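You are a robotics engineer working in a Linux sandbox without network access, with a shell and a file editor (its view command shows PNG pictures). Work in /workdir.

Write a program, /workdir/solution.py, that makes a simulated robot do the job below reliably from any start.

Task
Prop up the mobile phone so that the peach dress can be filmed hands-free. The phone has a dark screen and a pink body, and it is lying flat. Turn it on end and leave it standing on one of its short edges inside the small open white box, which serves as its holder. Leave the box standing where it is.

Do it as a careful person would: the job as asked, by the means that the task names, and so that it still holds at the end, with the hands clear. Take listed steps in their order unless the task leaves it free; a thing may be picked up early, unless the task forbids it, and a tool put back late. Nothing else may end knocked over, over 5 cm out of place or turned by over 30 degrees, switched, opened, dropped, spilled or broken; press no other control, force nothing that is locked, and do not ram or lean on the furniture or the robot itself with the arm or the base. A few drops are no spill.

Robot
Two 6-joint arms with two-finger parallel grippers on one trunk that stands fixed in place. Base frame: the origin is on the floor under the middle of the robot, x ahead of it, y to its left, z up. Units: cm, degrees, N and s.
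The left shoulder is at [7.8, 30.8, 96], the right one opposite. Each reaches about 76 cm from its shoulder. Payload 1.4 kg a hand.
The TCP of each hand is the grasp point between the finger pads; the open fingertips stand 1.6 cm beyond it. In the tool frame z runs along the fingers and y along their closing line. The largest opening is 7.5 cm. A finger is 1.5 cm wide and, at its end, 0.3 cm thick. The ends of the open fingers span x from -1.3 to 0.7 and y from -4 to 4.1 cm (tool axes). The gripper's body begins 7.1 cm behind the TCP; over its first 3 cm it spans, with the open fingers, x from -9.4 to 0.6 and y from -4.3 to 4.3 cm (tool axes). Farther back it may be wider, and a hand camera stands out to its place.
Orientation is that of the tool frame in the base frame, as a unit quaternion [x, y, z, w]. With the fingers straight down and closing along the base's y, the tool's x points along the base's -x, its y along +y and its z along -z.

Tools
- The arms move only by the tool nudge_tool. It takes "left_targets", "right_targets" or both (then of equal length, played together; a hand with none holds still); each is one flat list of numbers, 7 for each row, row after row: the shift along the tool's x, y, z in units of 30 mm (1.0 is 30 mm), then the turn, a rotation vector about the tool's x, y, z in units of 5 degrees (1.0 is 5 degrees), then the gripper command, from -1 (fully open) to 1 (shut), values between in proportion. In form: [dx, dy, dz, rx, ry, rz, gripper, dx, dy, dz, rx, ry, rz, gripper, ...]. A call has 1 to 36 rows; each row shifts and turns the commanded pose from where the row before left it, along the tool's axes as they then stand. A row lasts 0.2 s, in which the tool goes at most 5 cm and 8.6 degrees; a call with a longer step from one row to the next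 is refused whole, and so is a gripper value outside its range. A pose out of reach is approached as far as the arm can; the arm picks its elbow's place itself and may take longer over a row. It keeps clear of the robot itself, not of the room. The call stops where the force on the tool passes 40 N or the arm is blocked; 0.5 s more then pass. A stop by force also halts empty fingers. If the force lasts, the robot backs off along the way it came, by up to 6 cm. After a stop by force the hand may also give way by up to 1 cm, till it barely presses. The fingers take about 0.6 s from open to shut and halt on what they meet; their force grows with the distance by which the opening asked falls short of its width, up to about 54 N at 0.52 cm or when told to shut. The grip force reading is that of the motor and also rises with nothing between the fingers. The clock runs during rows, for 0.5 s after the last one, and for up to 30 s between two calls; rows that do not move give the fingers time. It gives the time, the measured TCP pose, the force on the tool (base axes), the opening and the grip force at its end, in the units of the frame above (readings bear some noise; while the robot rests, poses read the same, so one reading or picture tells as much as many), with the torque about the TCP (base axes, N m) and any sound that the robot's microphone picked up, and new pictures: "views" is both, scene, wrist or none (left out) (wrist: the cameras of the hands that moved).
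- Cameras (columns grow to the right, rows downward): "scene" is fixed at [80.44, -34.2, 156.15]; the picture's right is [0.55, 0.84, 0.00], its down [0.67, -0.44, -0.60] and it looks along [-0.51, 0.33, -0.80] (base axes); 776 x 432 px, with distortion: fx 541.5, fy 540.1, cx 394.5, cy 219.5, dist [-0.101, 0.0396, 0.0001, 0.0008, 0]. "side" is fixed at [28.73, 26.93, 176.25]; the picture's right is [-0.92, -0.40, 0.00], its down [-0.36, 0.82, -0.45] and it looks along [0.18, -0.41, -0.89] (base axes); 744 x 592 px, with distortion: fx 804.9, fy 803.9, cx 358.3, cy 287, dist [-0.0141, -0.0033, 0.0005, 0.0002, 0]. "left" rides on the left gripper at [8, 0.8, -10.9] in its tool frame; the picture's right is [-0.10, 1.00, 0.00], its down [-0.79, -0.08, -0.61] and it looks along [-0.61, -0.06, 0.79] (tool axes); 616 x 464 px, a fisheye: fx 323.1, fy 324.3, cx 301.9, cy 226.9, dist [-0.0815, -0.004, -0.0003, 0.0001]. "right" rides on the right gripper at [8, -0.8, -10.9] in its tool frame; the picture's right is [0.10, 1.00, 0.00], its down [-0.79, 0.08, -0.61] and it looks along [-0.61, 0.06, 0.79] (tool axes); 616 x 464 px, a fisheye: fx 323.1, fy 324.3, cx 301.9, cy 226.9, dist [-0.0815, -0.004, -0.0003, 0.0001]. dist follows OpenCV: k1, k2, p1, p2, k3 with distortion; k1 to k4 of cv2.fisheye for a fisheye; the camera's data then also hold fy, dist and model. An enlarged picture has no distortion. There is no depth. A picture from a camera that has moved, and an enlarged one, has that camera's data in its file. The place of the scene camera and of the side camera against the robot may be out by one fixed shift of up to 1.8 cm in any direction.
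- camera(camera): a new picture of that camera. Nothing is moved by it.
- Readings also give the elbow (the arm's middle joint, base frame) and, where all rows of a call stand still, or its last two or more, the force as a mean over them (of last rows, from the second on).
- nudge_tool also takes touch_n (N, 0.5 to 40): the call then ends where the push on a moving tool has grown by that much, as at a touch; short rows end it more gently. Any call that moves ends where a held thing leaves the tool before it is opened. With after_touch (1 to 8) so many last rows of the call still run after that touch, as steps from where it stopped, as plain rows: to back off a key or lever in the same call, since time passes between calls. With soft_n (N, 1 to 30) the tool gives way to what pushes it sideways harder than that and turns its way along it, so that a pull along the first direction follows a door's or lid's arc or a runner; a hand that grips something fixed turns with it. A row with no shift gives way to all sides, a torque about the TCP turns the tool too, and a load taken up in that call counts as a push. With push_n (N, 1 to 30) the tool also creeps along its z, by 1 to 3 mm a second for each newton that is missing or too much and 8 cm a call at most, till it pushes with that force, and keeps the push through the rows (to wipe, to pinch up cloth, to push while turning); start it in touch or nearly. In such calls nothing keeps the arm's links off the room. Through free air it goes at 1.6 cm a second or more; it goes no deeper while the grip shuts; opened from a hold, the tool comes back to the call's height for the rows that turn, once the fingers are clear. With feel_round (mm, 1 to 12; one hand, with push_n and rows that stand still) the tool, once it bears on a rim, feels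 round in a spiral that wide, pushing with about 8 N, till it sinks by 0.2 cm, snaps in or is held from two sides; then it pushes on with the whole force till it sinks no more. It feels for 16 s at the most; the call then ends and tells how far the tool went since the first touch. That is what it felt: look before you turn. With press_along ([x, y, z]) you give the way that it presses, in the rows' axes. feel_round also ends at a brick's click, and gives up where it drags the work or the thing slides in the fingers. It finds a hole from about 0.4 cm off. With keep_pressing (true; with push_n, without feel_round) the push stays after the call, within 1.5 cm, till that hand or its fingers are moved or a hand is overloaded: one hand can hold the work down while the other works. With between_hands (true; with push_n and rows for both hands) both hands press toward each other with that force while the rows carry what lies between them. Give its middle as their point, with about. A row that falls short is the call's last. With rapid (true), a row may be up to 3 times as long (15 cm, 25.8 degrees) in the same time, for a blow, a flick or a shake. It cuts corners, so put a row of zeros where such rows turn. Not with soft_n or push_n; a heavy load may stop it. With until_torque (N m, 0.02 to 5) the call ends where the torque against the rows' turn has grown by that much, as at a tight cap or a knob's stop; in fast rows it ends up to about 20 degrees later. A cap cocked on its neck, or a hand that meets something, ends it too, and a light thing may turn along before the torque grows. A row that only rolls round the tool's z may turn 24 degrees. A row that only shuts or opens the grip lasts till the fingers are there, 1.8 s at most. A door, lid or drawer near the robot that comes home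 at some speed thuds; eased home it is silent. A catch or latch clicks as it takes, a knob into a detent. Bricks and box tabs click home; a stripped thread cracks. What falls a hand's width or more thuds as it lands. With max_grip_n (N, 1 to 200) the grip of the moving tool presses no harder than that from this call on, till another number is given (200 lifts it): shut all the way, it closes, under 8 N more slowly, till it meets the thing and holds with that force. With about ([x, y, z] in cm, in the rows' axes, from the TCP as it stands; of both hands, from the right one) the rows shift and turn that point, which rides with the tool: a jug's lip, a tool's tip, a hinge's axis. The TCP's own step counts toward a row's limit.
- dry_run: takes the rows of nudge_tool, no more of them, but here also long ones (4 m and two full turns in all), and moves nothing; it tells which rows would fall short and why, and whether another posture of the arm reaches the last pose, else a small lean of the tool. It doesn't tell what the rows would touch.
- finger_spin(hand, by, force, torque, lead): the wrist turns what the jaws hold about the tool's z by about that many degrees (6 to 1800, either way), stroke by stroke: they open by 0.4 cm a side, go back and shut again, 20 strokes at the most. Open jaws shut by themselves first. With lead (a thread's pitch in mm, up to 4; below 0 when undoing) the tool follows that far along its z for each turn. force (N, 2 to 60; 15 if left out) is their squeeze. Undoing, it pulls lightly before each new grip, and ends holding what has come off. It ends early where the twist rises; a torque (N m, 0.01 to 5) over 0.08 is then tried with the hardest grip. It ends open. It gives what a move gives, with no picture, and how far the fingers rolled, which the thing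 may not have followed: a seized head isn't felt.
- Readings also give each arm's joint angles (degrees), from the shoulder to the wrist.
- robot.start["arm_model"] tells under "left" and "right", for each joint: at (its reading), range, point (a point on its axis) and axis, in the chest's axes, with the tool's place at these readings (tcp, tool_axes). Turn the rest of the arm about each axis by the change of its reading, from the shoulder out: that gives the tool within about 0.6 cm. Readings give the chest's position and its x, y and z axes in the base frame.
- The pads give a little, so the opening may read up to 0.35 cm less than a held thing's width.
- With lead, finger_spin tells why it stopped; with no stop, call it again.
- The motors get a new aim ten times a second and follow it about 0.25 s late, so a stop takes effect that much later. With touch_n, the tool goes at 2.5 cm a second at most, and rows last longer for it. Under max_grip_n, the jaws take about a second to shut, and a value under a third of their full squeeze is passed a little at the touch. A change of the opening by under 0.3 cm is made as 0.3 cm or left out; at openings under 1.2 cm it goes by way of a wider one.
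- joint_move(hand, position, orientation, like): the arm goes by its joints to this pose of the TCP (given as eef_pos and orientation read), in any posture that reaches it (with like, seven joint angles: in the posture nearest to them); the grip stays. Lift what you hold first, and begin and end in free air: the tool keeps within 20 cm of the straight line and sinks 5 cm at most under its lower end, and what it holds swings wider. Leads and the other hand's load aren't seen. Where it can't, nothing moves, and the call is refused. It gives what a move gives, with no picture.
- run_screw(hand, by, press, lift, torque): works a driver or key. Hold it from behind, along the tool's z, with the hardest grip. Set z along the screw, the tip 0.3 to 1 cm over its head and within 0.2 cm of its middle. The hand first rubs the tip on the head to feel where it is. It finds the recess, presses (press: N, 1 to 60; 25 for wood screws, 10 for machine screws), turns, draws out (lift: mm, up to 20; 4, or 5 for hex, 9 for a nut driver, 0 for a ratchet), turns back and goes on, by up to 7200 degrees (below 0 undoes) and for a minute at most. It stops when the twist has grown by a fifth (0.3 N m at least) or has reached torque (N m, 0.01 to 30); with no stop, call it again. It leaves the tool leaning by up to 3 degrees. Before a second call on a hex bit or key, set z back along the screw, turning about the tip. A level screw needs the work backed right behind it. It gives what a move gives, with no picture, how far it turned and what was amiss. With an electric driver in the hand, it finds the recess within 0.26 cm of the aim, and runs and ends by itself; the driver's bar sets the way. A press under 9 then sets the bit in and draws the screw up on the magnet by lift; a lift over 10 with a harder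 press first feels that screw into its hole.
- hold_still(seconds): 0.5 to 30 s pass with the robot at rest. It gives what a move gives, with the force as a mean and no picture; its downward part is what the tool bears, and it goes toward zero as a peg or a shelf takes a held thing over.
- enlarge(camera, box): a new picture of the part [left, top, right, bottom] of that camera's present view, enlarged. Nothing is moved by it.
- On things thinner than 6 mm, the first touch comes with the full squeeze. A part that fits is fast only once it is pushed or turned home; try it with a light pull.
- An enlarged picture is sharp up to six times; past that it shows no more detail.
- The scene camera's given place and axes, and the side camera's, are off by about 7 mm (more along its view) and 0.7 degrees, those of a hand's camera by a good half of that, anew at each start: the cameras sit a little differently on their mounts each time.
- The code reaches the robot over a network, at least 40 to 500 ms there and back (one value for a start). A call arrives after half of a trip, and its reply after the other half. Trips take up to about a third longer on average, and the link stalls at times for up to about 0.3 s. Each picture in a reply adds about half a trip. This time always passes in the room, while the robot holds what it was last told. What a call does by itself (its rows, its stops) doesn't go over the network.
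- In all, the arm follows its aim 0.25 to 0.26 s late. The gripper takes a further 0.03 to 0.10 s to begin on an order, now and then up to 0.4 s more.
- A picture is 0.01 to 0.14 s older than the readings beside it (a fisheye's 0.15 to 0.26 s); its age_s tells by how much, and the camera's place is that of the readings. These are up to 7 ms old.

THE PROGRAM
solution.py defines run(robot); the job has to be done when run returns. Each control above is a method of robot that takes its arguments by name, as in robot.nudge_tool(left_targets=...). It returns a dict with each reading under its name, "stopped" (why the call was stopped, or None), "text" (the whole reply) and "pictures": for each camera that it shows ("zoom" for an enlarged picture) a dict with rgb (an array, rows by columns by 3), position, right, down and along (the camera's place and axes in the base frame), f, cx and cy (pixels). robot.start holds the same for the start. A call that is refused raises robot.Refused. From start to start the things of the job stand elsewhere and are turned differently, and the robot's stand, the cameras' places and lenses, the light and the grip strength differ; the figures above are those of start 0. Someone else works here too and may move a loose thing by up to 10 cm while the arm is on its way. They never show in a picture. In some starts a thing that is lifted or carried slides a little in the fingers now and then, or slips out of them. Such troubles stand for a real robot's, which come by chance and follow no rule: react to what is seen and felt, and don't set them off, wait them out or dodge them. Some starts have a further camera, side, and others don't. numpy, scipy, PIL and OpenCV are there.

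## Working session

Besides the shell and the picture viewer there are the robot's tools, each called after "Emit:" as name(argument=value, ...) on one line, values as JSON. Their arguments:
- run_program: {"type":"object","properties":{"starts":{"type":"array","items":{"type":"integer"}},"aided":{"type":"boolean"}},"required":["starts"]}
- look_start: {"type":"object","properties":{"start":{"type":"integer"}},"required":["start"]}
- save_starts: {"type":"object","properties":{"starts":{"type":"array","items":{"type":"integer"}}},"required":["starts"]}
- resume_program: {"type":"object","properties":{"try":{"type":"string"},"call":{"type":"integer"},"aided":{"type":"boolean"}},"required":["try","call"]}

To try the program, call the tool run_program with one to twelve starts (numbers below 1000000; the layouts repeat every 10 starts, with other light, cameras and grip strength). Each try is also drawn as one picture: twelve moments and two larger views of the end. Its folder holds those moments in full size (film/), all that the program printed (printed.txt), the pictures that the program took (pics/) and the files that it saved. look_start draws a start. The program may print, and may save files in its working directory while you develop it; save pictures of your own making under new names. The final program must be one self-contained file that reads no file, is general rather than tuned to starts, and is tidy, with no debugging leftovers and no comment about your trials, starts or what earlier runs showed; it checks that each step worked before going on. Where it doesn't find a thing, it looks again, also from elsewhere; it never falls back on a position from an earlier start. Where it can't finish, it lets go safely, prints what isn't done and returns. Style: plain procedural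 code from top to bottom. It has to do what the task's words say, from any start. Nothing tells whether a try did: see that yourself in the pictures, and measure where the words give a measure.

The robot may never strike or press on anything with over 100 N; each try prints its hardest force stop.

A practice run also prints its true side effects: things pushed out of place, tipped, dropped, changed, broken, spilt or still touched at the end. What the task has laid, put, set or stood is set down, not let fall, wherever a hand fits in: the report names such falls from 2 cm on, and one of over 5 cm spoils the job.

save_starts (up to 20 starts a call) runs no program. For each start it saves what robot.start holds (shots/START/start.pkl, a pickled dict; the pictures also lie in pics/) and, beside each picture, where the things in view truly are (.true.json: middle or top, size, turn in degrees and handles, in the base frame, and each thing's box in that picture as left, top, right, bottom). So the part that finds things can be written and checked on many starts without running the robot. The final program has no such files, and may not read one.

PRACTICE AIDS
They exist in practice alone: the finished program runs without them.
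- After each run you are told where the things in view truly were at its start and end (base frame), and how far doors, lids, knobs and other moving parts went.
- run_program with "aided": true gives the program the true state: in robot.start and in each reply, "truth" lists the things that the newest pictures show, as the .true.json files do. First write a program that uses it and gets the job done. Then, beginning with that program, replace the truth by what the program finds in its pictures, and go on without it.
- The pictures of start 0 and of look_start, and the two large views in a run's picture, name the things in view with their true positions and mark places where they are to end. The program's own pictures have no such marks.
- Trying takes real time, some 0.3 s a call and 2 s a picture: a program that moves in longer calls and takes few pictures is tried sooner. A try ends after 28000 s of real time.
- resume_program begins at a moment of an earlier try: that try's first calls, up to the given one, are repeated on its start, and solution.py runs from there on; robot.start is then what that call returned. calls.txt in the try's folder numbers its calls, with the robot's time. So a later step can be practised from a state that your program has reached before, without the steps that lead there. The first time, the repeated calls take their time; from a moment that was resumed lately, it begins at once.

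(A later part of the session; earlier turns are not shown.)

```bash
cd /workdir; cat src/c_plan.py src/d_vision.py
```

```text
# ---------------------------------------------------------------- planning

def width_grasp(along, tilt, flip):
    """The tool in the phone's frame, with the fingers on the two long edges."""
    return frame(turn(tilt * Y) @ np.diag([flip, -flip, -1]), along * X)


def face_grasp(tilt, flip):
    """The tool in the phone's frame, with the fingers on the screen and the back at the camera end."""
    return frame(turn(tilt * Z) @ np.stack([-flip * Y, flip * Z, -X], 1), 5.6 * X)


def leaves_foot_free(grasp):
    """Whether the fingers stay above the box when a phone held like this stands in it."""
    return grasp[0, 3] > 3


def backed(pose, distance):
    return pose @ frame(place=-distance * Z)


def slant():
    """The roll with which the jaws come down on the lying phone."""
    return 18 if state["raised"] else 11


def outward(hand, phone):
    """The half turn that gives the lying phone's frame its z up and its y away from the hand's shoulder."""
    up, out = np.sign(phone[2, 2]), np.sign((phone[:3, 3] - shoulder(hand)) @ phone[:3, 1])
    return frame(np.diag([up * out, out, up]))


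def rolled(hand, phone, grasp, roll):
    """A width grasp on the lying phone, rolled so that the finger nearer to the shoulder is the lower."""
    half_turn = outward(hand, phone)
    return phone @ half_turn @ frame(turn(roll * X)) @ half_turn @ grasp


def over(hand, pose):
    """Where a hand waits and looks before it goes down to this pose."""
    return shifted(pose, 5 * Z - 9 * pose[:3, :3] @ GAZE + 3 * inward(hand, pose))


def peeking(hold, above=28, aside=0):
    """The tool in the phone's frame where it looks at a face from the side, before it takes this face grasp."""
    return frame(turn(aside * Z) @ turn(above * unit(np.cross(apply(hold, 8 * X - 20 * Z), Z)))) @ backed(hold, 13)


def standing(way, height):
    """The phone in the box's frame, with its foot this high over the floor; way is (facing, lean)."""
    axes = turn(way[0] * Z) @ turn(way[1] * Y) @ np.stack([Z, -Y, X], 1)
    depth = np.clip(1 - height / INSIDE, 0, 1)
    foot = depth * (1.7 * np.sign(axes[0, 0]) - INSIDE * axes[0, 0]) * X + (WALL - BOX[2] + height) * Z
    return frame(axes, foot + PHONE[0] * axes[:, 0])


def best_put(hand, grasp):
    """(merit, way) of the best way to stand a phone held like this in the box, best with its back to the dress."""
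    ways = list(itertools.product(FACINGS, LEANS))
    phones = state["box"] @ np.array([[standing(way, height) for height in (0, 7, HOVER)] for way in ways])
    poses = np.concatenate([phones @ grasp, backed(phones[:, :1] @ grasp, 6)], 1)
    merit = np.minimum(ease(hand, poses, CLUTTER - 2).min(1), 4)
    merit -= [0.4 * (facing % 180 != 0) + (lean ** 2 - 16) / 160 + 0.1 * (lean > 0) for facing, lean in ways]
    merit -= 0.8 * (phones[:, 0, :3, 2] @ unit(state["dress"] - state["box"][:3, 3]).sum(0) > 0)
    merit -= 0.03 * max(np.linalg.norm(state["box"][:3, 3] - shoulder(hand)) - 45, 0)
    return merit.max(), ways[merit.argmax()]


def rank_holds(hand):
    """A hand's face grasps that reach the box, each with its merit and way, the best first."""
    holds = [face_grasp(tilt, flip) for tilt in range(-60, 61, 10) for flip in (1, -1)]
    ranked = sorted(((hold, *best_put(hand, hold)) for hold in holds), key=lambda item: -item[1])
    return [item for item in ranked if item[1] > -1]


def meeting_places(near=None):
    """Poses of the phone low over the middle of the table: of all kinds, or near a given one."""
    random, front = np.random.default_rng(0), max(state["front"], 44)
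    if near is None:
        axes = Rotation.from_quat(random.normal(size=(12000, 4))).as_matrix()
        places = random.uniform([front, -12, CLUTTER], [front + 8, 12, CLUTTER + 16], (12000, 3))
    else:
        axes = turn(random.normal(size=(3000, 3)) * 10) @ near[:3, :3]
        places = near[:3, 3] + random.normal(size=(3000, 3)) * 2.5
    places[:, 0] = np.maximum(places[:, 0], front)
    places[:, 2] = np.maximum(places[:, 2], CLUTTER + 2 + np.abs(axes[:, 2] * PHONE).sum(1))
    phones = frame(axes, places)
    return phones[room(phone_balls(phones), TABLE) > 3]


def best_meeting(giver, grasp, start, holds, phones):
    """(merit, the phone's pose, the taker's grasp) of the best hand-over to one of the ranked holds."""
    taker = OTHER[giver]
    reach = np.min([joints(giver, backed(phones @ grasp, back))[1] for back in (0, 6)], 0) / 3
    phones, reach = phones[reach > 2], reach[reach > 2]
    giving = arm_balls(giver, phones @ grasp)
    spare = np.minimum(np.minimum(reach, 4), room(giving, CLUTTER))
    effort = np.abs(joints(giver, phones @ grasp)[0] - joints(giver, start)[0]).max(1, initial=0) / 120
    effort += (phones[:, 2, 3] - CLUTTER) / 15 + np.maximum(state["front"] + 6 - phones[:, 0, 3], 0) / 10
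    best = (-np.inf, None, None)
    for hold, merit, way in holds:
        if merit < best[0]:
            break
        poses = np.array([phones @ hold, phones @ backed(hold, 8), phones @ peeking(hold, -28 * np.sign(grasp[2, 2]))])
        reach = joints(taker, poses)[1].min(0) / 3
        able = reach > 2
        if not able.any():
            continue
        taking, looking = arm_balls(taker, poses[0, able], AJAR), arm_balls(taker, poses[2, able])
        onward = joints(taker, poses[0, able])[0] - joints(taker, state["box"] @ standing(way, HOVER) @ hold)[0]
        other = (giving[0][able], giving[1])
        merits = np.min([spare[able], reach[able], room(taking, CLUTTER), room(looking, CLUTTER),
                         2 + gap(taking, other), gap(looking, other) - 1], 0)
        merits += merit - 4 - effort[able] - np.abs(onward).max(1) / 200
        if merits.max() > best[0]:
            best = (merits.max(), phones[able][merits.argmax()], hold)
    return best


def rank_peeks(taker, phone, hold):
    """Poses from which the taker sees the phone in the other hand, the clearest view first."""
    giving = arm_balls(OTHER[taker], phone @ state["grasps"][OTHER[taker]])
    points, ranked = apply(phone, np.vstack(top_rim(SCREEN))[:, :3]), []
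    for above, aside in itertools.product((20, 28, 40, -20, -28, -40), (0, -20, 20)):
        pose = phone @ peeking(hold, above, aside)
        merit = min(ease(taker, pose, CLUTTER), gap(arm_balls(taker, pose), giving) - 1, 3)
        merit -= 8 * hidden(apply(pose, EYE), points, giving).mean()
        merit -= abs(abs(above) - 30) / 20 + abs(aside) / 40 + (above < 0)
        ranked.append((merit, pose, above, aside))
    log("peeks", [(round(float(m), 1), a, b) for m, _, a, b in sorted(ranked, key=lambda item: -item[0])[:3]])  #D
    return [item[1] for item in sorted(ranked, key=lambda item: -item[0])]


def best_roll(hand, phone, grasp):
    """(merit, roll) for the grip: more roll reaches farther, but grips less squarely."""
    pose = rolled(hand, phone, grasp, slant())
    way_down = [over(hand, pose), shifted(pose, 2 * Z - 2 * inward(hand, pose))]
    rolls = np.array((8, 12, 15, 18) if state["raised"] else (0, 2))
    poses = np.array(way_down + [rolled(hand, phone, grasp, roll) for roll in rolls])
    spare = np.minimum(joints(hand, poses)[1] / 3 - 3, np.minimum(2 * room(arm_balls(hand, poses), TABLE - 1), 3))
    merits = spare[2:] - rolls / 15
    return min(*spare[:2], merits.max()), rolls[merits.argmax()]


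def best_pick(phone, hands, like=None):
    """(merit, hand, grasp) of the best width grasp on the lying phone: for a hand-over, or straight for the box.

    like: a grasp that it has to resemble."""
    best = (-np.inf, None, None)
    upside, meetings = frame(turn(180 * (phone[2, 2] < 0) * X)), meeting_places()
    for hand in hands:
        holds = rank_holds(OTHER[hand])
        for tilt, along, flip in itertools.product(TILTS, ALONGS, (1, -1)):
            grasp = upside @ width_grasp(along, tilt, flip)
            if like is not None and np.abs(grasp - like)[:3, :3].max() > 0.35:
                continue
            grip = best_roll(hand, phone, grasp)[0]
            merit = grip - (tilt / 30) ** 2 - 0.7 * (along > 0)
            merit -= 0.5 * sum(np.allclose(grasp[:3, :3], missed[:3, :3]) for missed in state["missed"])
            if grip > -2 and merit > best[0]:
                if leaves_foot_free(grasp):
                    onward = best_put(hand, grasp)[0] - 4
                else:
                    onward = best_meeting(hand, grasp, phone @ grasp, holds, meetings)[0]
                merit += 0.6 * (onward - 4)
                if onward > -5 and merit > best[0]:
                    best = (merit, hand, grasp)
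    return best


def best_watch(hand, target, across, others):
    """A new pose from which a hand's camera sees the target, best along the given direction.

    others: poses of the other hand, which may neither touch this arm nor hide the target."""
    side = np.sign(shoulder(hand)[1])
    places = np.array(list(itertools.product(range(26, 56, 6), side * np.arange(-6, 43, 6), (99, 104, 110))))
    z = unit(target - places)
    y = unit(np.cross(Z, z))
    poses = frame(np.stack([np.cross(y, z), y, z], -1), places)
    poses = np.concatenate([poses @ frame(turn(roll * Z)) for roll in (0, -50, 50, 180)])
    eyes, balls, others = apply(poses, EYE), arm_balls(hand, poses), [arm_balls(OTHER[hand], pose) for pose in others]
    merit = np.min([np.full(len(poses), 4), ease(hand, poses, state["floor"] + 2), poses[:, 2, 3] - state["floor"] - 4]
                   + [gap(balls, other) - 5 for other in others], 0)
    merit += np.abs(unit(target - eyes) @ across) - np.abs(np.linalg.norm(target - eyes, axis=1) - 36) / 15
    merit -= 3 * np.abs(unit(target - eyes)[:, 2] + 0.55)
    merit -= sum(hidden(target + height * Z, eyes, (others[-1][0], others[-1][1] + 1)) for height in (-4, -1, 2)) * 1.5
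    merit -= np.abs(joints(hand, poses)[0] - joints(hand, tool(hand))[0]).max(1) / 150
    merit -= 2 * (np.linalg.norm(eyes - apply(tool(hand), EYE), axis=1) < 8)
    return poses[merit.argmax()]


# ---------------------------------------------------------------- pictures and edge models

def project(view, points):
    seen = (np.asarray(points, float) - view["position"]) @ np.array([view["right"], view["down"], view["along"]]).T
    k = view.get("dist")
    if k is not None and view.get("model") == "fisheye":
        radius = np.hypot(seen[..., 0], seen[..., 1]) + 1e-9
        angle = np.arctan2(radius, seen[..., 2])
        scale = angle * np.polyval([*k[3::-1], 1], angle ** 2) / radius
        x, y = seen[..., 0] * scale, seen[..., 1] * scale
    else:
        x, y = (seen[..., i] / np.maximum(seen[..., 2], 1e-3) for i in (0, 1))
        if k is not None:
            r2 = np.minimum(x * x + y * y, 1.5)
            scale = np.polyval([k[4], k[1], k[0], 1], r2)
            x, y = (x * scale + 2 * k[2] * x * y + k[3] * (r2 + 2 * x * x),
                    y * scale + 2 * k[3] * x * y + k[2] * (r2 + 2 * y * y))
    return np.stack([view["f"] * x + view["cx"], view.get("fy", view["f"]) * y + view["cy"]], -1)


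def in_picture(view, pixels):
    return ((pixels > 2) & (pixels < np.array(view["rgb"].shape[1::-1]) - 3)).all(-1)


def colours(view, pixels):
    pixels = np.clip(pixels, -1e4, 1e4).astype(np.float32)
    return cv2.remap(view["rgb"].astype(np.float32), pixels[..., 0], pixels[..., 1], cv2.INTER_LINEAR,
                     borderMode=cv2.BORDER_REPLICATE)


def moved(view, pose):
    """The same picture, with its camera moved by the pose."""
    axes = {key: pose[:3, :3] @ view[key] for key in ("right", "down", "along")}
    return dict(view, position=apply(pose, view["position"]), **axes)


def pinkness(rgb):
    """How much colours are like the phone's body (0 to 1)."""
    red, green, blue = np.moveaxis(np.log(rgb + 5), -1, 0)
    red, blue = red - green, blue - green
    return (expit((red + blue - 0.07) / 0.025) * expit((red - 0.05) / 0.025)
            * expit((0.26 - red / 2 + blue / 2) / 0.025) * expit((green - 3.7) / 0.15))


def edge(start, end, out, dark_inside, spacing=0.4):
    """Rows of (point, direction, outward direction, whether the inner side is the darker) along an edge."""
    count = max(int(np.linalg.norm(end - start) / spacing), 4)
    points = start + np.linspace(0.06, 0.94, count)[:, None] * (end - start)
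    return np.c_[points, np.tile(np.r_[unit(end - start), out, dark_inside], (count, 1))]


def outline(half, rounding, eye):
    """The outline of a block with rounded edges, as seen from the eye."""
    edges, core = [], half - rounding
    for k, si, sj in itertools.product(range(3), (1, -1), (1, -1)):
        i, j, axis = (k + 1) % 3, (k + 2) % 3, np.eye(3)[k]
        if (si * eye[i] > core[i]) != (sj * eye[j] > core[j]):
            middle = np.zeros(3)
            middle[i], middle[j] = si * core[i], sj * core[j]
            out = unit(np.cross(axis, eye - middle))
            out *= np.sign(out[i] * si + out[j] * sj)
            middle += rounding * out
            edges.append(edge(middle - core[k] * axis, middle + core[k] * axis, out, 0))
    return edges


def top_rim(half):
    return [edge(half * (out + Z - along), half * (out + Z + along), out, 1)
            for out, along in ((X, Y), (-X, Y), (Y, X), (-Y, X))]


def phone_edges(eye):
    return np.vstack(outline(PHONE, 0.42, eye) + (top_rim(SCREEN) if unit(eye)[2] > 0.2 else []))


def box_edges(eye):
    return np.vstack(outline(BOX, 0.05, eye) + top_rim(BOX - [WALL, WALL, 0]))


def finger_edges(eye):
    """The outline of the open fingers, as their own camera sees them."""
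    lines = [((0.2, 0, 1.63), (-0.55, 0, 1.63)), ((-0.93, 0, 1.29), (-1.81, 0, 0.31)),
             ((-2.12, 0, -0.14), (-2.76, 0, -1.17)), ((0.5, 0.27, 1.4), (0.5, 0.7, -1.0)),
             ((0.5, 0.84, -1.6), (0.5, 1.43, -2.8))]
    edges = []
    for side, line in itertools.product((1, -1), np.array(lines)):
        start, end = (line + OPEN / 2 * Y) * [1, side, 1]
        edges.append(edge(start, end, side * Y if line[0, 1] else Z - X, 1, np.linalg.norm(end - start) / 8.5))
    return np.vstack(edges)


def behind_wall(eye, points):
    """Which points inside the box its walls hide from the eye, in the box's frame."""
    at_rim = points + (eye - points) * ((BOX[2] - points[:, 2]) / (eye[2] - points[:, 2]))[:, None]
    return (points[:, 2] < BOX[2]) & (np.abs(at_rim[:, :2]) > BOX[:2] - WALL).any(1)


def edge_clues(view, model, pose, spread):
    """For each point of a model: how the pose moves it across its edge, and the edges found near it."""
    eye = apply(inverse(pose), view["position"])
    edges = model(eye)
    points = apply(pose, edges[:, :3])
    visible = in_picture(view, project(view, points))
    if view.get("at_box"):
        visible &= ~behind_wall(view["position"], points)
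    if view.get("grasp") is not None:
        visible &= ~hidden(eye, edges[:, :3], gripping_balls(view["grasp"]))
    if visible.sum() < 8:
        return np.zeros((0, 6)), np.zeros((0, 5)), np.zeros((0, 5)), np.zeros((0, 1))
    edges, points = edges[visible], points[visible]
    pixels = project(view, points)
    along = project(view, points + 0.05 * edges[:, 3:6] @ pose[:3, :3].T) - pixels
    length, along = np.linalg.norm(along, axis=1)[:, None], unit(along)
    across = along[:, ::-1] * [-1, 1]
    slope = np.stack([100 * ((project(view, points + 0.01 * e) - pixels) * across).sum(1) for e in (X, Y, Z)], 1)
    outward = np.sign((slope * (edges[:, 6:9] @ pose[:3, :3].T)).sum(1))[:, None]
    across, slope = across * outward, slope * outward
    effect = np.c_[slope, np.radians(np.cross(points - pose[:3, 3], slope))] * spread
    reach = int(min(150, 6 + 2.5 * np.linalg.norm(effect, axis=1).max()))
    steps = np.arange(-reach, reach + 1.0)
    scan = pixels[:, None] + steps[:, None] * across[:, None]
    profile = sum(colours(view, scan + k * along[:, None]) for k in (-1.5, 0, 1.5)) / 3
    change = gaussian_filter1d(profile, 1.0, axis=1, order=1)
    contrast = np.linalg.norm(change, axis=2) * ((edges[:, 9:] == 0) | (change.sum(2) > 0))
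    trust = np.ones_like(contrast)
    if model is phone_edges:
        pink = pinkness(gaussian_filter1d(profile, 1.0, axis=1))
        rise = np.clip(5 * gaussian_filter1d(pink, 2.0, axis=1, order=1) * (2 * edges[:, 9:] - 1), 0, 1)
        contrast, trust = contrast + 5 * rise, 0.3 + 0.7 * rise
    inner = contrast[:, 1:-1]
    peaks = inner / (inner + 8) * trust[:, 1:-1] * ((inner > contrast[:, :-2]) & (inner >= contrast[:, 2:]))
    best = np.argsort(-peaks, axis=1)[:, :5]
    before, at, after = (np.take_along_axis(contrast, best + k, 1) for k in range(3))
    offset = steps[best + 1] + np.clip(0.5 * (before - after) / np.minimum(before - 2 * at + after, -1e-6), -0.5, 0.5)
    peaks = np.take_along_axis(peaks, best, 1)
    noise = np.hypot(0.5, 0.03 * np.linalg.norm(slope, axis=1))[:, None]
    return effect / noise, offset / noise, peaks, np.minimum(length / np.percentile(length, 70), 1)


def settle(views, model, pose, spread, total, tries, scope):
    """(score, pose, quality) of the best fit within this scope of a start; both are in units of the spread."""
    random, spread = np.random.default_rng(0), np.array(spread, float)
    step = total * spread
    for count, size in ((tries, scope), (max(tries // 5, 20), 0.4), (10, 0.15), (1, 0.04)):
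        pose = nudged(pose, step)
        clues = [edge_clues(view, model, pose, spread * size) for view in views]
        effect, offset, weight, worth = (np.vstack(part) for part in zip(*clues))
        if len(effect) < 25:
            return -np.inf, pose, 0.0
        guesses = random.normal(size=(count, 6)) * size
        guesses[0] = 0
        widest = max(1.5, 0.3 * np.sqrt((effect ** 2).sum(1).mean()))
        effect = effect / size
        products = (effect[:, :, None] * effect[:, None]).reshape(-1, 36)
        for width in np.geomspace(widest, 1.0, 12):
            share = weight * np.exp(-0.5 * ((offset - (guesses @ effect.T)[..., None]) / width) ** 2)
            share *= 0.25 * worth / width ** 2 / (0.15 + share.sum(2, keepdims=True))
            normal = (share.sum(2) @ products).reshape(-1, 6, 6) + np.eye(6)
            guesses = np.linalg.solve(normal, ((share * offset).sum(2) @ effect - total)[..., None])[..., 0]
        match = (weight * np.exp(-0.5 * ((offset - (guesses @ effect.T)[..., None]) / 1.5) ** 2)).max(2) @ worth[:, 0]
        scores = match - ((guesses + total) ** 2).sum(1)
        best = scores.argmax()
        total, step = total + guesses[best], guesses[best] * spread
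    return scores[best], nudged(pose, step), match[best] / worth.sum()


def fit(views, model, pose, spread, tries=300):
    """The pose at which an edge model suits the pictures best, and how well (0 to 1).

    spread: how far off the given pose may be, in cm along and in degrees about the pictures' frame's axes."""
    return settle(views, model, pose, spread, np.zeros(6), tries, 1.0)[1:]


def fit_widely(views, model, pose, spread):
    """The same from many starts, for a pose that may be off by a good part of the thing's size."""
    starts = np.random.default_rng(0).normal(size=(36, 6)) * [1, 0.6, 1, 0.5, 0.8, 0.6]
    starts[0] = 0
    found = [settle(views, model, pose, spread, start, 60, 0.5) for start in starts]
    return max(found, key=lambda item: item[0])[1:]


def likely_poses(view, half, base):
    """The likeliest poses of a level block that rests at this height in the table's near part, by its top face."""
    cell, height, half, found = 0.25, base + 2 * half[2], half - [0.25, 0.25, 0], []
    x, y = np.meshgrid(np.arange(28, 85, cell), np.arange(-64, 56, cell), indexing="ij")
    pixels = project(view, np.stack([x, y, np.full_like(x, height)], -1))
    dx, dy = np.gradient(cv2.GaussianBlur(colours(view, pixels), (0, 0), 0.8), axis=(0, 1))
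    xx, xy, yy = ((a * b).sum(2) * in_picture(view, pixels) for a, b in ((dx, dx), (dx, dy), (dy, dy)))
    kx, ky = np.meshgrid(*[np.arange(-36, 37) * cell] * 2, indexing="ij")
    yaws, scores = np.arange(0, 180, 5), []
    for c, s in zip(np.cos(np.radians(yaws)), np.sin(np.radians(yaws))):
        place = np.abs([c * kx + s * ky, c * ky - s * kx])
        change = np.sqrt(np.abs([xx * c * c + 2 * xy * c * s + yy * s * s, xx * s * s - 2 * xy * c * s + yy * c * c]))
        score = 1
        for i in (0, 1):
            lines = np.maximum(change[i] - 1.5 * change[1 - i], 0)
            lines = cv2.dilate((lines / (lines + 5)).astype(np.float32), np.ones((3, 3)))
            sides = (np.abs(place[i] - half[i]) < 0.7 * cell) & (place[1 - i] < half[1 - i])
            score = score * cv2.filter2D(lines, -1, (sides / sides.sum()).astype(np.float32),
                                         borderType=cv2.BORDER_CONSTANT)
        scores.append(score)
    best, which = np.max(scores, 0), np.argmax(scores, 0)
    for _ in range(4):
        i, j = np.unravel_index(best.argmax(), best.shape)
        found.append(frame(turn(yaws[which[i, j]] * Z), [x[i, j], y[i, j], base + half[2]]))
        best[max(i - 8, 0):i + 9, max(j - 8, 0):j + 9] = 0
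    return found


def tint(view, pose, points):
    """The median log of red / green, of blue / green and of green at points of a thing."""
    logs = np.log(colours(view, project(view, apply(pose, points))[None])[0] + 5)
    return np.median(logs - logs[:, 1:2] * [1, 0, 1], 0)


def key_contrast(view, phone):
    """How clearly the record key's ring shows at the foot of the screen."""
    angles = np.linspace(0, 2 * np.pi, 16, endpoint=False)
    circle = np.c_[np.cos(angles), np.sin(angles), 0 * angles]
    middles = [(dx - 5.8, dy, SCREEN[2]) for dx in (-0.3, -0.15, 0, 0.15, 0.3) for dy in (-0.15, 0, 0.15)]
    circles = (apply(phone, np.array(middles)[:, None] + radius * circle) for radius in (0.45, 0.85))
    ring, around = (np.log(colours(view, project(view, points)).mean(2) + 10) for points in circles)
    return np.abs(np.median(ring - around, 1)).max()


def lens_contrast(view, phone):
    """How clearly the dark block of lenses shows on the back."""
    block = np.array([(x, -2.35, -PHONE[2]) for x in np.linspace(4.4, 6.4, 9)])
    return tint(view, phone, block * [1, -1, 1])[1] - tint(view, phone, block)[1]
```

```bash
cd /workdir; cat src/e_motion.py src/f_look.py
```

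```text
# ---------------------------------------------------------------- moving

def call(name, **arguments):
    """The robot's reply to a call; one that is refused counts as stopped."""
    try:
        reply = getattr(state["robot"], name)(**arguments)
    except state["robot"].Refused as refusal:
        log("REFUSED", name, refusal)  #D
        return dict(stopped=f"refused: {refusal}")
    state["now"].update(reply)
    return reply


def tool(hand):
    now = state["now"]
    return frame(Rotation.from_quat(now[hand + "_orientation"]).as_matrix(), now[hand + "_eef_pos"])


def follow(hand, poses, pace=2.0, **options):
    """Move the tool from where it is through these poses, pace cm a row at most. False if it was cut short."""
    rows, last, jaws = [], tool(hand), state["jaws"][hand]
    for pose in poses:
        step = inverse(last) @ pose
        shift, spin = step[:3, 3], turn_of(step[:3, :3])
        bend = abs(joints(hand, pose)[0][2] - joints(hand, last)[0][2])
        count = int(max(np.linalg.norm(shift) / pace, bend / 4 / pace, np.linalg.norm(spin) / 7)) + 1
        rows += [[*turn(-spin * k / count) @ shift / count / 3, *spin / count / 5, jaws] for k in range(count)]
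        last = pose
    rows += 2 * [[0, 0, 0, 0, 0, 0, jaws]]
    for first in range(0, len(rows), 36):
        reply = call("nudge_tool", **{hand + "_targets": np.ravel(rows[first:first + 36]).tolist()}, **options)
        if reply["stopped"] or "out of reach" in reply["text"]:
            log("stopped", hand, reply["stopped"] or reply["text"].split("out of reach")[1][:160].split("\n")[0])  #D
            call("hold_still", seconds=0.5)
            return False
    return True


def set_jaws(hand, *openings):
    """Take the jaws through these openings, and give the one they come to."""
    commands = [1 - 2 * opening / OPEN for opening in (*openings, openings[-1])]
    state["jaws"][hand] = commands[-1]
    call("nudge_tool", **{hand + "_targets": [value for command in commands for value in (0, 0, 0, 0, 0, 0, command)]})
    return state["now"][hand + "_opening"]


def holding(hand):
    """Whether the jaws still stand open by what they gripped."""
    if state["now"][hand + "_opening"] < 0.4:
        state["grasps"][hand] = None
    return state["grasps"][hand] is not None


def burden(hand, poses):
    """Balls that cover an arm, with the phone if it holds that, else with its fingertips."""
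    centres, radii = arm_balls(hand, poses, state["now"][hand + "_opening"])
    if holding(hand):
        more, more_radii = phone_balls(poses @ inverse(state["grasps"][hand]))
    else:
        more, more_radii = apply(poses, [[-0.5, 4, 0.5], [-0.5, -4, 0.5]]), np.full(2, 1.5)
    return np.concatenate([centres, more], -2), np.r_[radii, more_radii]


def travel(hand, goal):
    """Go to a pose joint by joint, on an arc that keeps off the box, the clutter and the other arm.

    The phone is carried low and over the table."""
    start, other = tool(hand), burden(OTHER[hand], tool(OTHER[hand]))
    first, last = joints(hand, start)[0], joints(hand, goal)[0]
    sweep = links(hand, first + np.linspace(0, 1, 21)[:, None] * (last - first))[0]
    steps = inverse(sweep[:-1]) @ sweep[1:]
    shift, spin = (np.linalg.norm(part, axis=1).max() for part in (steps[:, :3, 3], turn_of(steps[:, :3, :3])))
    share = np.linspace(0, 1, int(25 * max(shift / 2.5, spin / 5.5)) + 3)
    share = 0.5 * share + 0.25 * (1 - np.cos(np.pi * share))
    direct = links(hand, first + share[:, None] * (last - first))[0]
    arcs, laden = [], holding(hand)
    for rise, pull in itertools.product((0, 3, 6, 10, 15), (0, 6, 12)):
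        poses = shifted(direct, np.sin(np.pi * share)[:, None] ** 0.7 * (rise * Z + pull * inward(hand, direct)))
        balls = burden(hand, poses)
        spare = np.min([joints(hand, poses)[1] / 2, room(balls, state["floor"] - 4 * laden), gap(balls, other)], 0)
        wanted = np.minimum(3, np.minimum(spare[0] + 10 * share, spare[-1] + 10 * (1 - share)))
        detour = rise / 10 + pull / 5 if laden else (rise + pull) / 20
        arcs.append(((spare - wanted).min() - detour, rise, pull, poses))
    merit, rise, pull, poses = max(arcs, key=lambda arc: arc[0])
    log("travel", hand, "%.1f" % merit, rise, pull, len(poses))  #D
    return follow(hand, [*poses[1:-1], goal], pace=4)


def park(hand):
    goal = frame(np.diag([-1, 1, -1]), [27, 1.25 * shoulder(hand)[1], 101])
    if apart(tool(hand), goal)[0] > 4:
        travel(hand, goal)


# ---------------------------------------------------------------- looking

def lens(camera):
    """The camera's data as it stands now."""
    view = state["lenses"][camera]
    return moved(view, tool(camera) @ state["mounts"][camera]) if camera in HANDS else view


def picture(camera, pose=None, half=None):
    """A new picture: the whole view, or the part of it round a block. None if that is out of view."""
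    if pose is None:
        view = call("camera", camera=camera)
        log_picture(camera, view, camera)  #D
        view = view["pictures"][camera]
    else:
        whole = lens(camera)
        pixels = project(whole, apply(pose, np.array(list(itertools.product((-1, 1), repeat=3))) * half))
        low, high = np.maximum(pixels.min(0), 0), np.minimum(pixels.max(0), whole["rgb"].shape[1::-1])
        if (high - low).min() < 20:
            return None
        trim = np.maximum(high - low - 400, 0) / 2
        low, high = low + trim, high - trim
        view = call("enlarge", camera=camera, box=np.r_[low, high].astype(int).tolist())
        if "pictures" not in view:
            return None
        if camera in HANDS and np.linalg.norm(view["pictures"]["zoom"]["position"] - apply(tool(camera), state["lenses"][camera]["position"])) > 0.4: log("  still moving", view["pictures"]["zoom"]["position"] - apply(tool(camera), state["lenses"][camera]["position"]))  #D
        log_picture(camera, view, "zoom")  #D
        view = view["pictures"]["zoom"]
    place = {key: lens(camera)[key] for key in ("position", "right", "down", "along")}
    _LOG[-1]["pic"], _LOG[-1]["gains"] = dict(view, **place), state["gains"][camera]  #D
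    return dict(view, rgb=view["rgb"] * state["gains"][camera], **place)


def check_mount(hand):
    """Measure where the hand's camera really sits, from how it sees the open fingers."""
    view = moved(picture(hand, shifted(tool(hand), -0.5 * tool(hand)[:3, 2]), [2.2, 5.5, 2.2]), inverse(tool(hand)))
    fingers, quality = fit([view], finger_edges, frame(), [0.6, 0.6, 0.6, 0.4, 0.4, 0.4], 150)
    log("mount", hand, "%.2f" % quality, fingers[:3, 3], turn_of(fingers[:3, :3]))  #D
    if quality > 0.55:
        state["mounts"][hand] = inverse(fingers) @ state["mounts"][hand]
    return quality > 0.55


def table_points(view, far):
    points = np.array(list(itertools.product(range(48, far, 2), range(30 - far, far - 29, 2), [TABLE])))
    return points[in_picture(view, project(view, points))]


def colour_gains(camera, view):
    """Gains that take a camera's colour cast out, judged by the table or, for a hand's, by the whole view."""
    if camera in HANDS:
        rgb, usual = view["rgb"].reshape(-1, 3), (0.15, 0, -0.11)
    else:
        rgb, usual = colours(view, project(view, table_points(view, 64))[None])[0], (0.17, 0, -0.155)
    logs = np.log(rgb[rgb[:, 1] >= np.median(rgb[:, 1])] + 5.0)
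    return np.exp(np.clip(usual - np.median(logs - logs[:, 1:2], 0), -0.13, 0.13)).astype(np.float32)


def find_dress(views):
    """The points of the table that show the dress's peach."""
    found = []
    for view in views:
        points = table_points(view, 100)
        red, green, blue = np.log(colours(view, project(view, points)[None])[0] + 5).T
        found.append(points[(red - green > 0.26) & (red + blue - 2 * green > 0.15) & (green > 4.4)])
    return np.vstack(found)


def is_white(red, green, blue):
    return green > 0.05 and blue - red > 0.15


def is_pink(red, green, blue):
    return red + blue > 0.03 and red > -0.15


def search(view, model, half, guesses, suits, tilt):
    """The best fit in a whole picture of a thing whose top has the right colour against the table, or None."""
    table, best = tint(view, frame(), table_points(view, 64)), (0.12, None)
    rim = np.vstack(top_rim(half - [0.17, 0.17, 0]))[:, :3]
    for guess in guesses:
        pose, quality = fit([view], model, guess, [0.8, 0.8, 1, tilt, tilt, 3], 100)
        if quality > best[0] and suits(*(tint(view, pose, rim) - table)):
            best = (quality, pose)
    return best[1]


def level(pose, height):
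    return frame(turn(heading(pose[:3, 0]) * Z) @ turn(180 * (pose[2, 2] < 0) * X), [*pose[:2, 3], height])


def see_box(camera, guess, slack):
    """The box as a camera sees it near a guess, or None."""
    view = None if guess is None else picture(camera, guess, BOX + 1 + 2 * slack)
    if view is None:
        return None
    box, quality = fit([view], box_edges, guess, slack * np.array([1, 1, 1, 1.5, 1.5, 2.5]))
    note_fit(pose=box, box=True, prior=guess)  #D
    log("box", camera, "%.2f" % quality, box[:3, 3], turn_of(box[:3, :3]), box[:3, 3] - guess[:3, 3])  #D
    return box if quality > 0.45 else None


def find_box(camera, view):
    """The box as a camera sees it, where it was or anywhere else; or None."""
    guesses = likely_poses(view, BOX, TABLE) + [state["boxes"].get(camera, state["box"])]
    return see_box(camera, search(view, box_edges, BOX, guesses, is_white, 0.7), 0.7)


def find_phone(camera, view):
    """The lying phone as a camera sees it, with its x toward the camera end, and how well; or None."""
    guesses = likely_poses(view, PHONE, TABLE + REST) + likely_poses(view, PHONE, TABLE)
    guess = search(view, phone_edges, PHONE, guesses, is_pink, 3)
    close = None if guess is None else picture(camera, guess, PHONE + 1.5)
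    if close is None:
        return None
    face = np.array(list(itertools.product(range(-4, 5), (-1, 0, 1), [PHONE[2]])))
    face_down = np.median(pinkness(colours(close, project(close, apply(guess, face))[None]))) > 0.5
    phone, quality = fit([close], phone_edges, guess @ frame(turn(180 * face_down * X)), [0.7, 0.7, 0.7, 5, 5, 2])
    ends = [phone, phone @ frame(turn(180 * Z))]
    marks = [(lens_contrast if face_down else key_contrast)(close, end) for end in ends]
    note_fit(pose=phone)  #D
    log("phone", camera, "%.2f" % quality, phone[:3, 3], phone[:3, 2], heading(ends[np.argmax(marks)][:3, 0]).round(), np.array(marks))  #D
    return (quality, ends[np.argmax(marks)]) if quality > 0.26 and max(marks) > 0.2 else None


def see_phone(hand, guess, slack, tilt, least, method=fit):
    """The phone as a hand's camera sees it near a guess, or None; tilt is about the phone's own axes."""
    view = picture(hand, guess, PHONE + 1.5 * slack)
    if view is None:
        return None
    view = dict(moved(view, inverse(guess)), grasp=None if holding(hand) else state["grasps"][OTHER[hand]])
    change, quality = method([view], phone_edges, frame(), [slack] * 3 + [*tilt * np.ones(3)])
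    note_fit(guess=guess, pose=guess @ change, view=view)  #D
    log("see", hand, "%.2f" % quality, change[:3, 3], turn_of(change[:3, :3]))  #D
    return guess @ change if quality > least else None


def views_at_box(boxes, top):
    """New pictures of the box and the space above it, set in the box's frame; boxes follows where each shows it."""
    views = {}
    for camera, box in boxes.items():
        view = picture(camera, box @ frame(place=(top - BOX[2]) / 2 * Z), [BOX[0] + 2, BOX[1] + 2, (top + BOX[2]) / 2])
        if view is not None:
            box, quality = fit([view], box_edges, box, [0.4, 0.4, 0.3, 0.4, 0.4, 2], 100)
            note_fit(pose=box, box=True, prior=boxes[camera])  #D
            log("  reg", camera, "%.2f" % quality, box[:3, 3] - boxes[camera][:3, 3])  #D
            if quality > 0.38:
                boxes[camera], views[camera] = box, dict(moved(view, inverse(box)), at_box=True)
                views[camera]["entry"], views[camera]["box"] = _LOG[-1], box  #D
    return views


def foot_height(phone):
    """How far the foot of a phone, given in the box's frame, is above the box's floor."""
    return apply(phone, -PHONE[0] * X)[2] + BOX[2] - WALL


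def stands_in(boxes):
    """Whether one of these cameras shows the phone standing on a short edge in the box."""
    for view in views_at_box(dict(boxes), 12).values():
        phone, quality = max((fit([view], phone_edges, standing((facing, lean), 0), [1, 0.5, 0.3, 2, 8, 8])
                              for facing in (0, 180) for lean in (-9, 9)), key=lambda item: item[1])
        log_rel([view], phone, phone, quality, 1, 8)  #D
        if quality > 0.28 and abs(foot_height(phone)) < 1.2 and angle_between(phone[:3, 0], Z) < 32:
            return True
    return False


def note_box(seen):
    """Keep where each camera shows the box, and forget older sightings if it has moved since."""
    known = state["boxes"]
    for camera, box in seen.items():
        before, allowed = (known[camera], 0.7) if camera in known and camera not in HANDS else (state["box"], 3.5)
        if np.linalg.norm(box[:2, 3] - before[:2, 3]) > allowed:
            known.clear()
    known.update(seen)
    state["box"] = level(next(iter(seen.values())), TABLE + BOX[2])
    state["box"][:2, 3] = np.mean([box[:2, 3] for box in known.values()], 0)


def survey(in_doubt):
    """Look for the box and, unless a hand has it, the phone: by the fixed cameras, then from elsewhere.

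    Gives the phone's pose if it is lying, else "held" or "standing"; None if either thing is not found.
    Unless in doubt, a box that an arm hides counts as where it was last seen."""
    free = [hand for hand in HANDS if not holding(hand)]
    phone, box_found = None if len(free) == 2 else "held", not in_doubt
    for hand, aside in [(None, 0)] + [(hand, aside) for aside in (0, -20, 20) for hand in free]:
        if hand is not None:
            travel(hand, best_watch(hand, np.array([state["front"] + 7, aside, TABLE]), X, [tool(OTHER[hand])]))
        views = {camera: picture(camera) for camera in ([hand] if hand else state["fixed"])}
        seen = {camera: find_box(camera, view) for camera, view in views.items()}
        seen = {camera: box for camera, box in seen.items() if box is not None}
        if seen:
            note_box(seen)
            box_found = True
        if phone is None and "rest" in state and stands_in(seen):
            phone = "standing"
        if phone is None:
            phone = lying_phone(views, seen)
        if box_found and phone is not None:
            return phone
    return None


def lying_phone(views, boxes):
    """The lying phone from the camera that shows it best, or None. The box's known height mends that camera's."""
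    found = [(*item, camera) for camera, view in views.items() for item in [find_phone(camera, view)] if item]
    if not found:
        return None
    _, phone, camera = max(found, key=lambda item: item[0])
    if camera in boxes:
        phone = shifted(phone, state["box"][:3, 3] - boxes[camera][:3, 3])
    state["raised"], state["floor"] = phone[2, 3] > TABLE + 1.5, CLUTTER
    if abs(phone[2, 2]) < np.cos(np.radians(8)):
        return phone
    state["raised"] = phone[2, 3] > TABLE + 2.5
    return level(phone, TABLE + PHONE[2] + REST * state["raised"])
```

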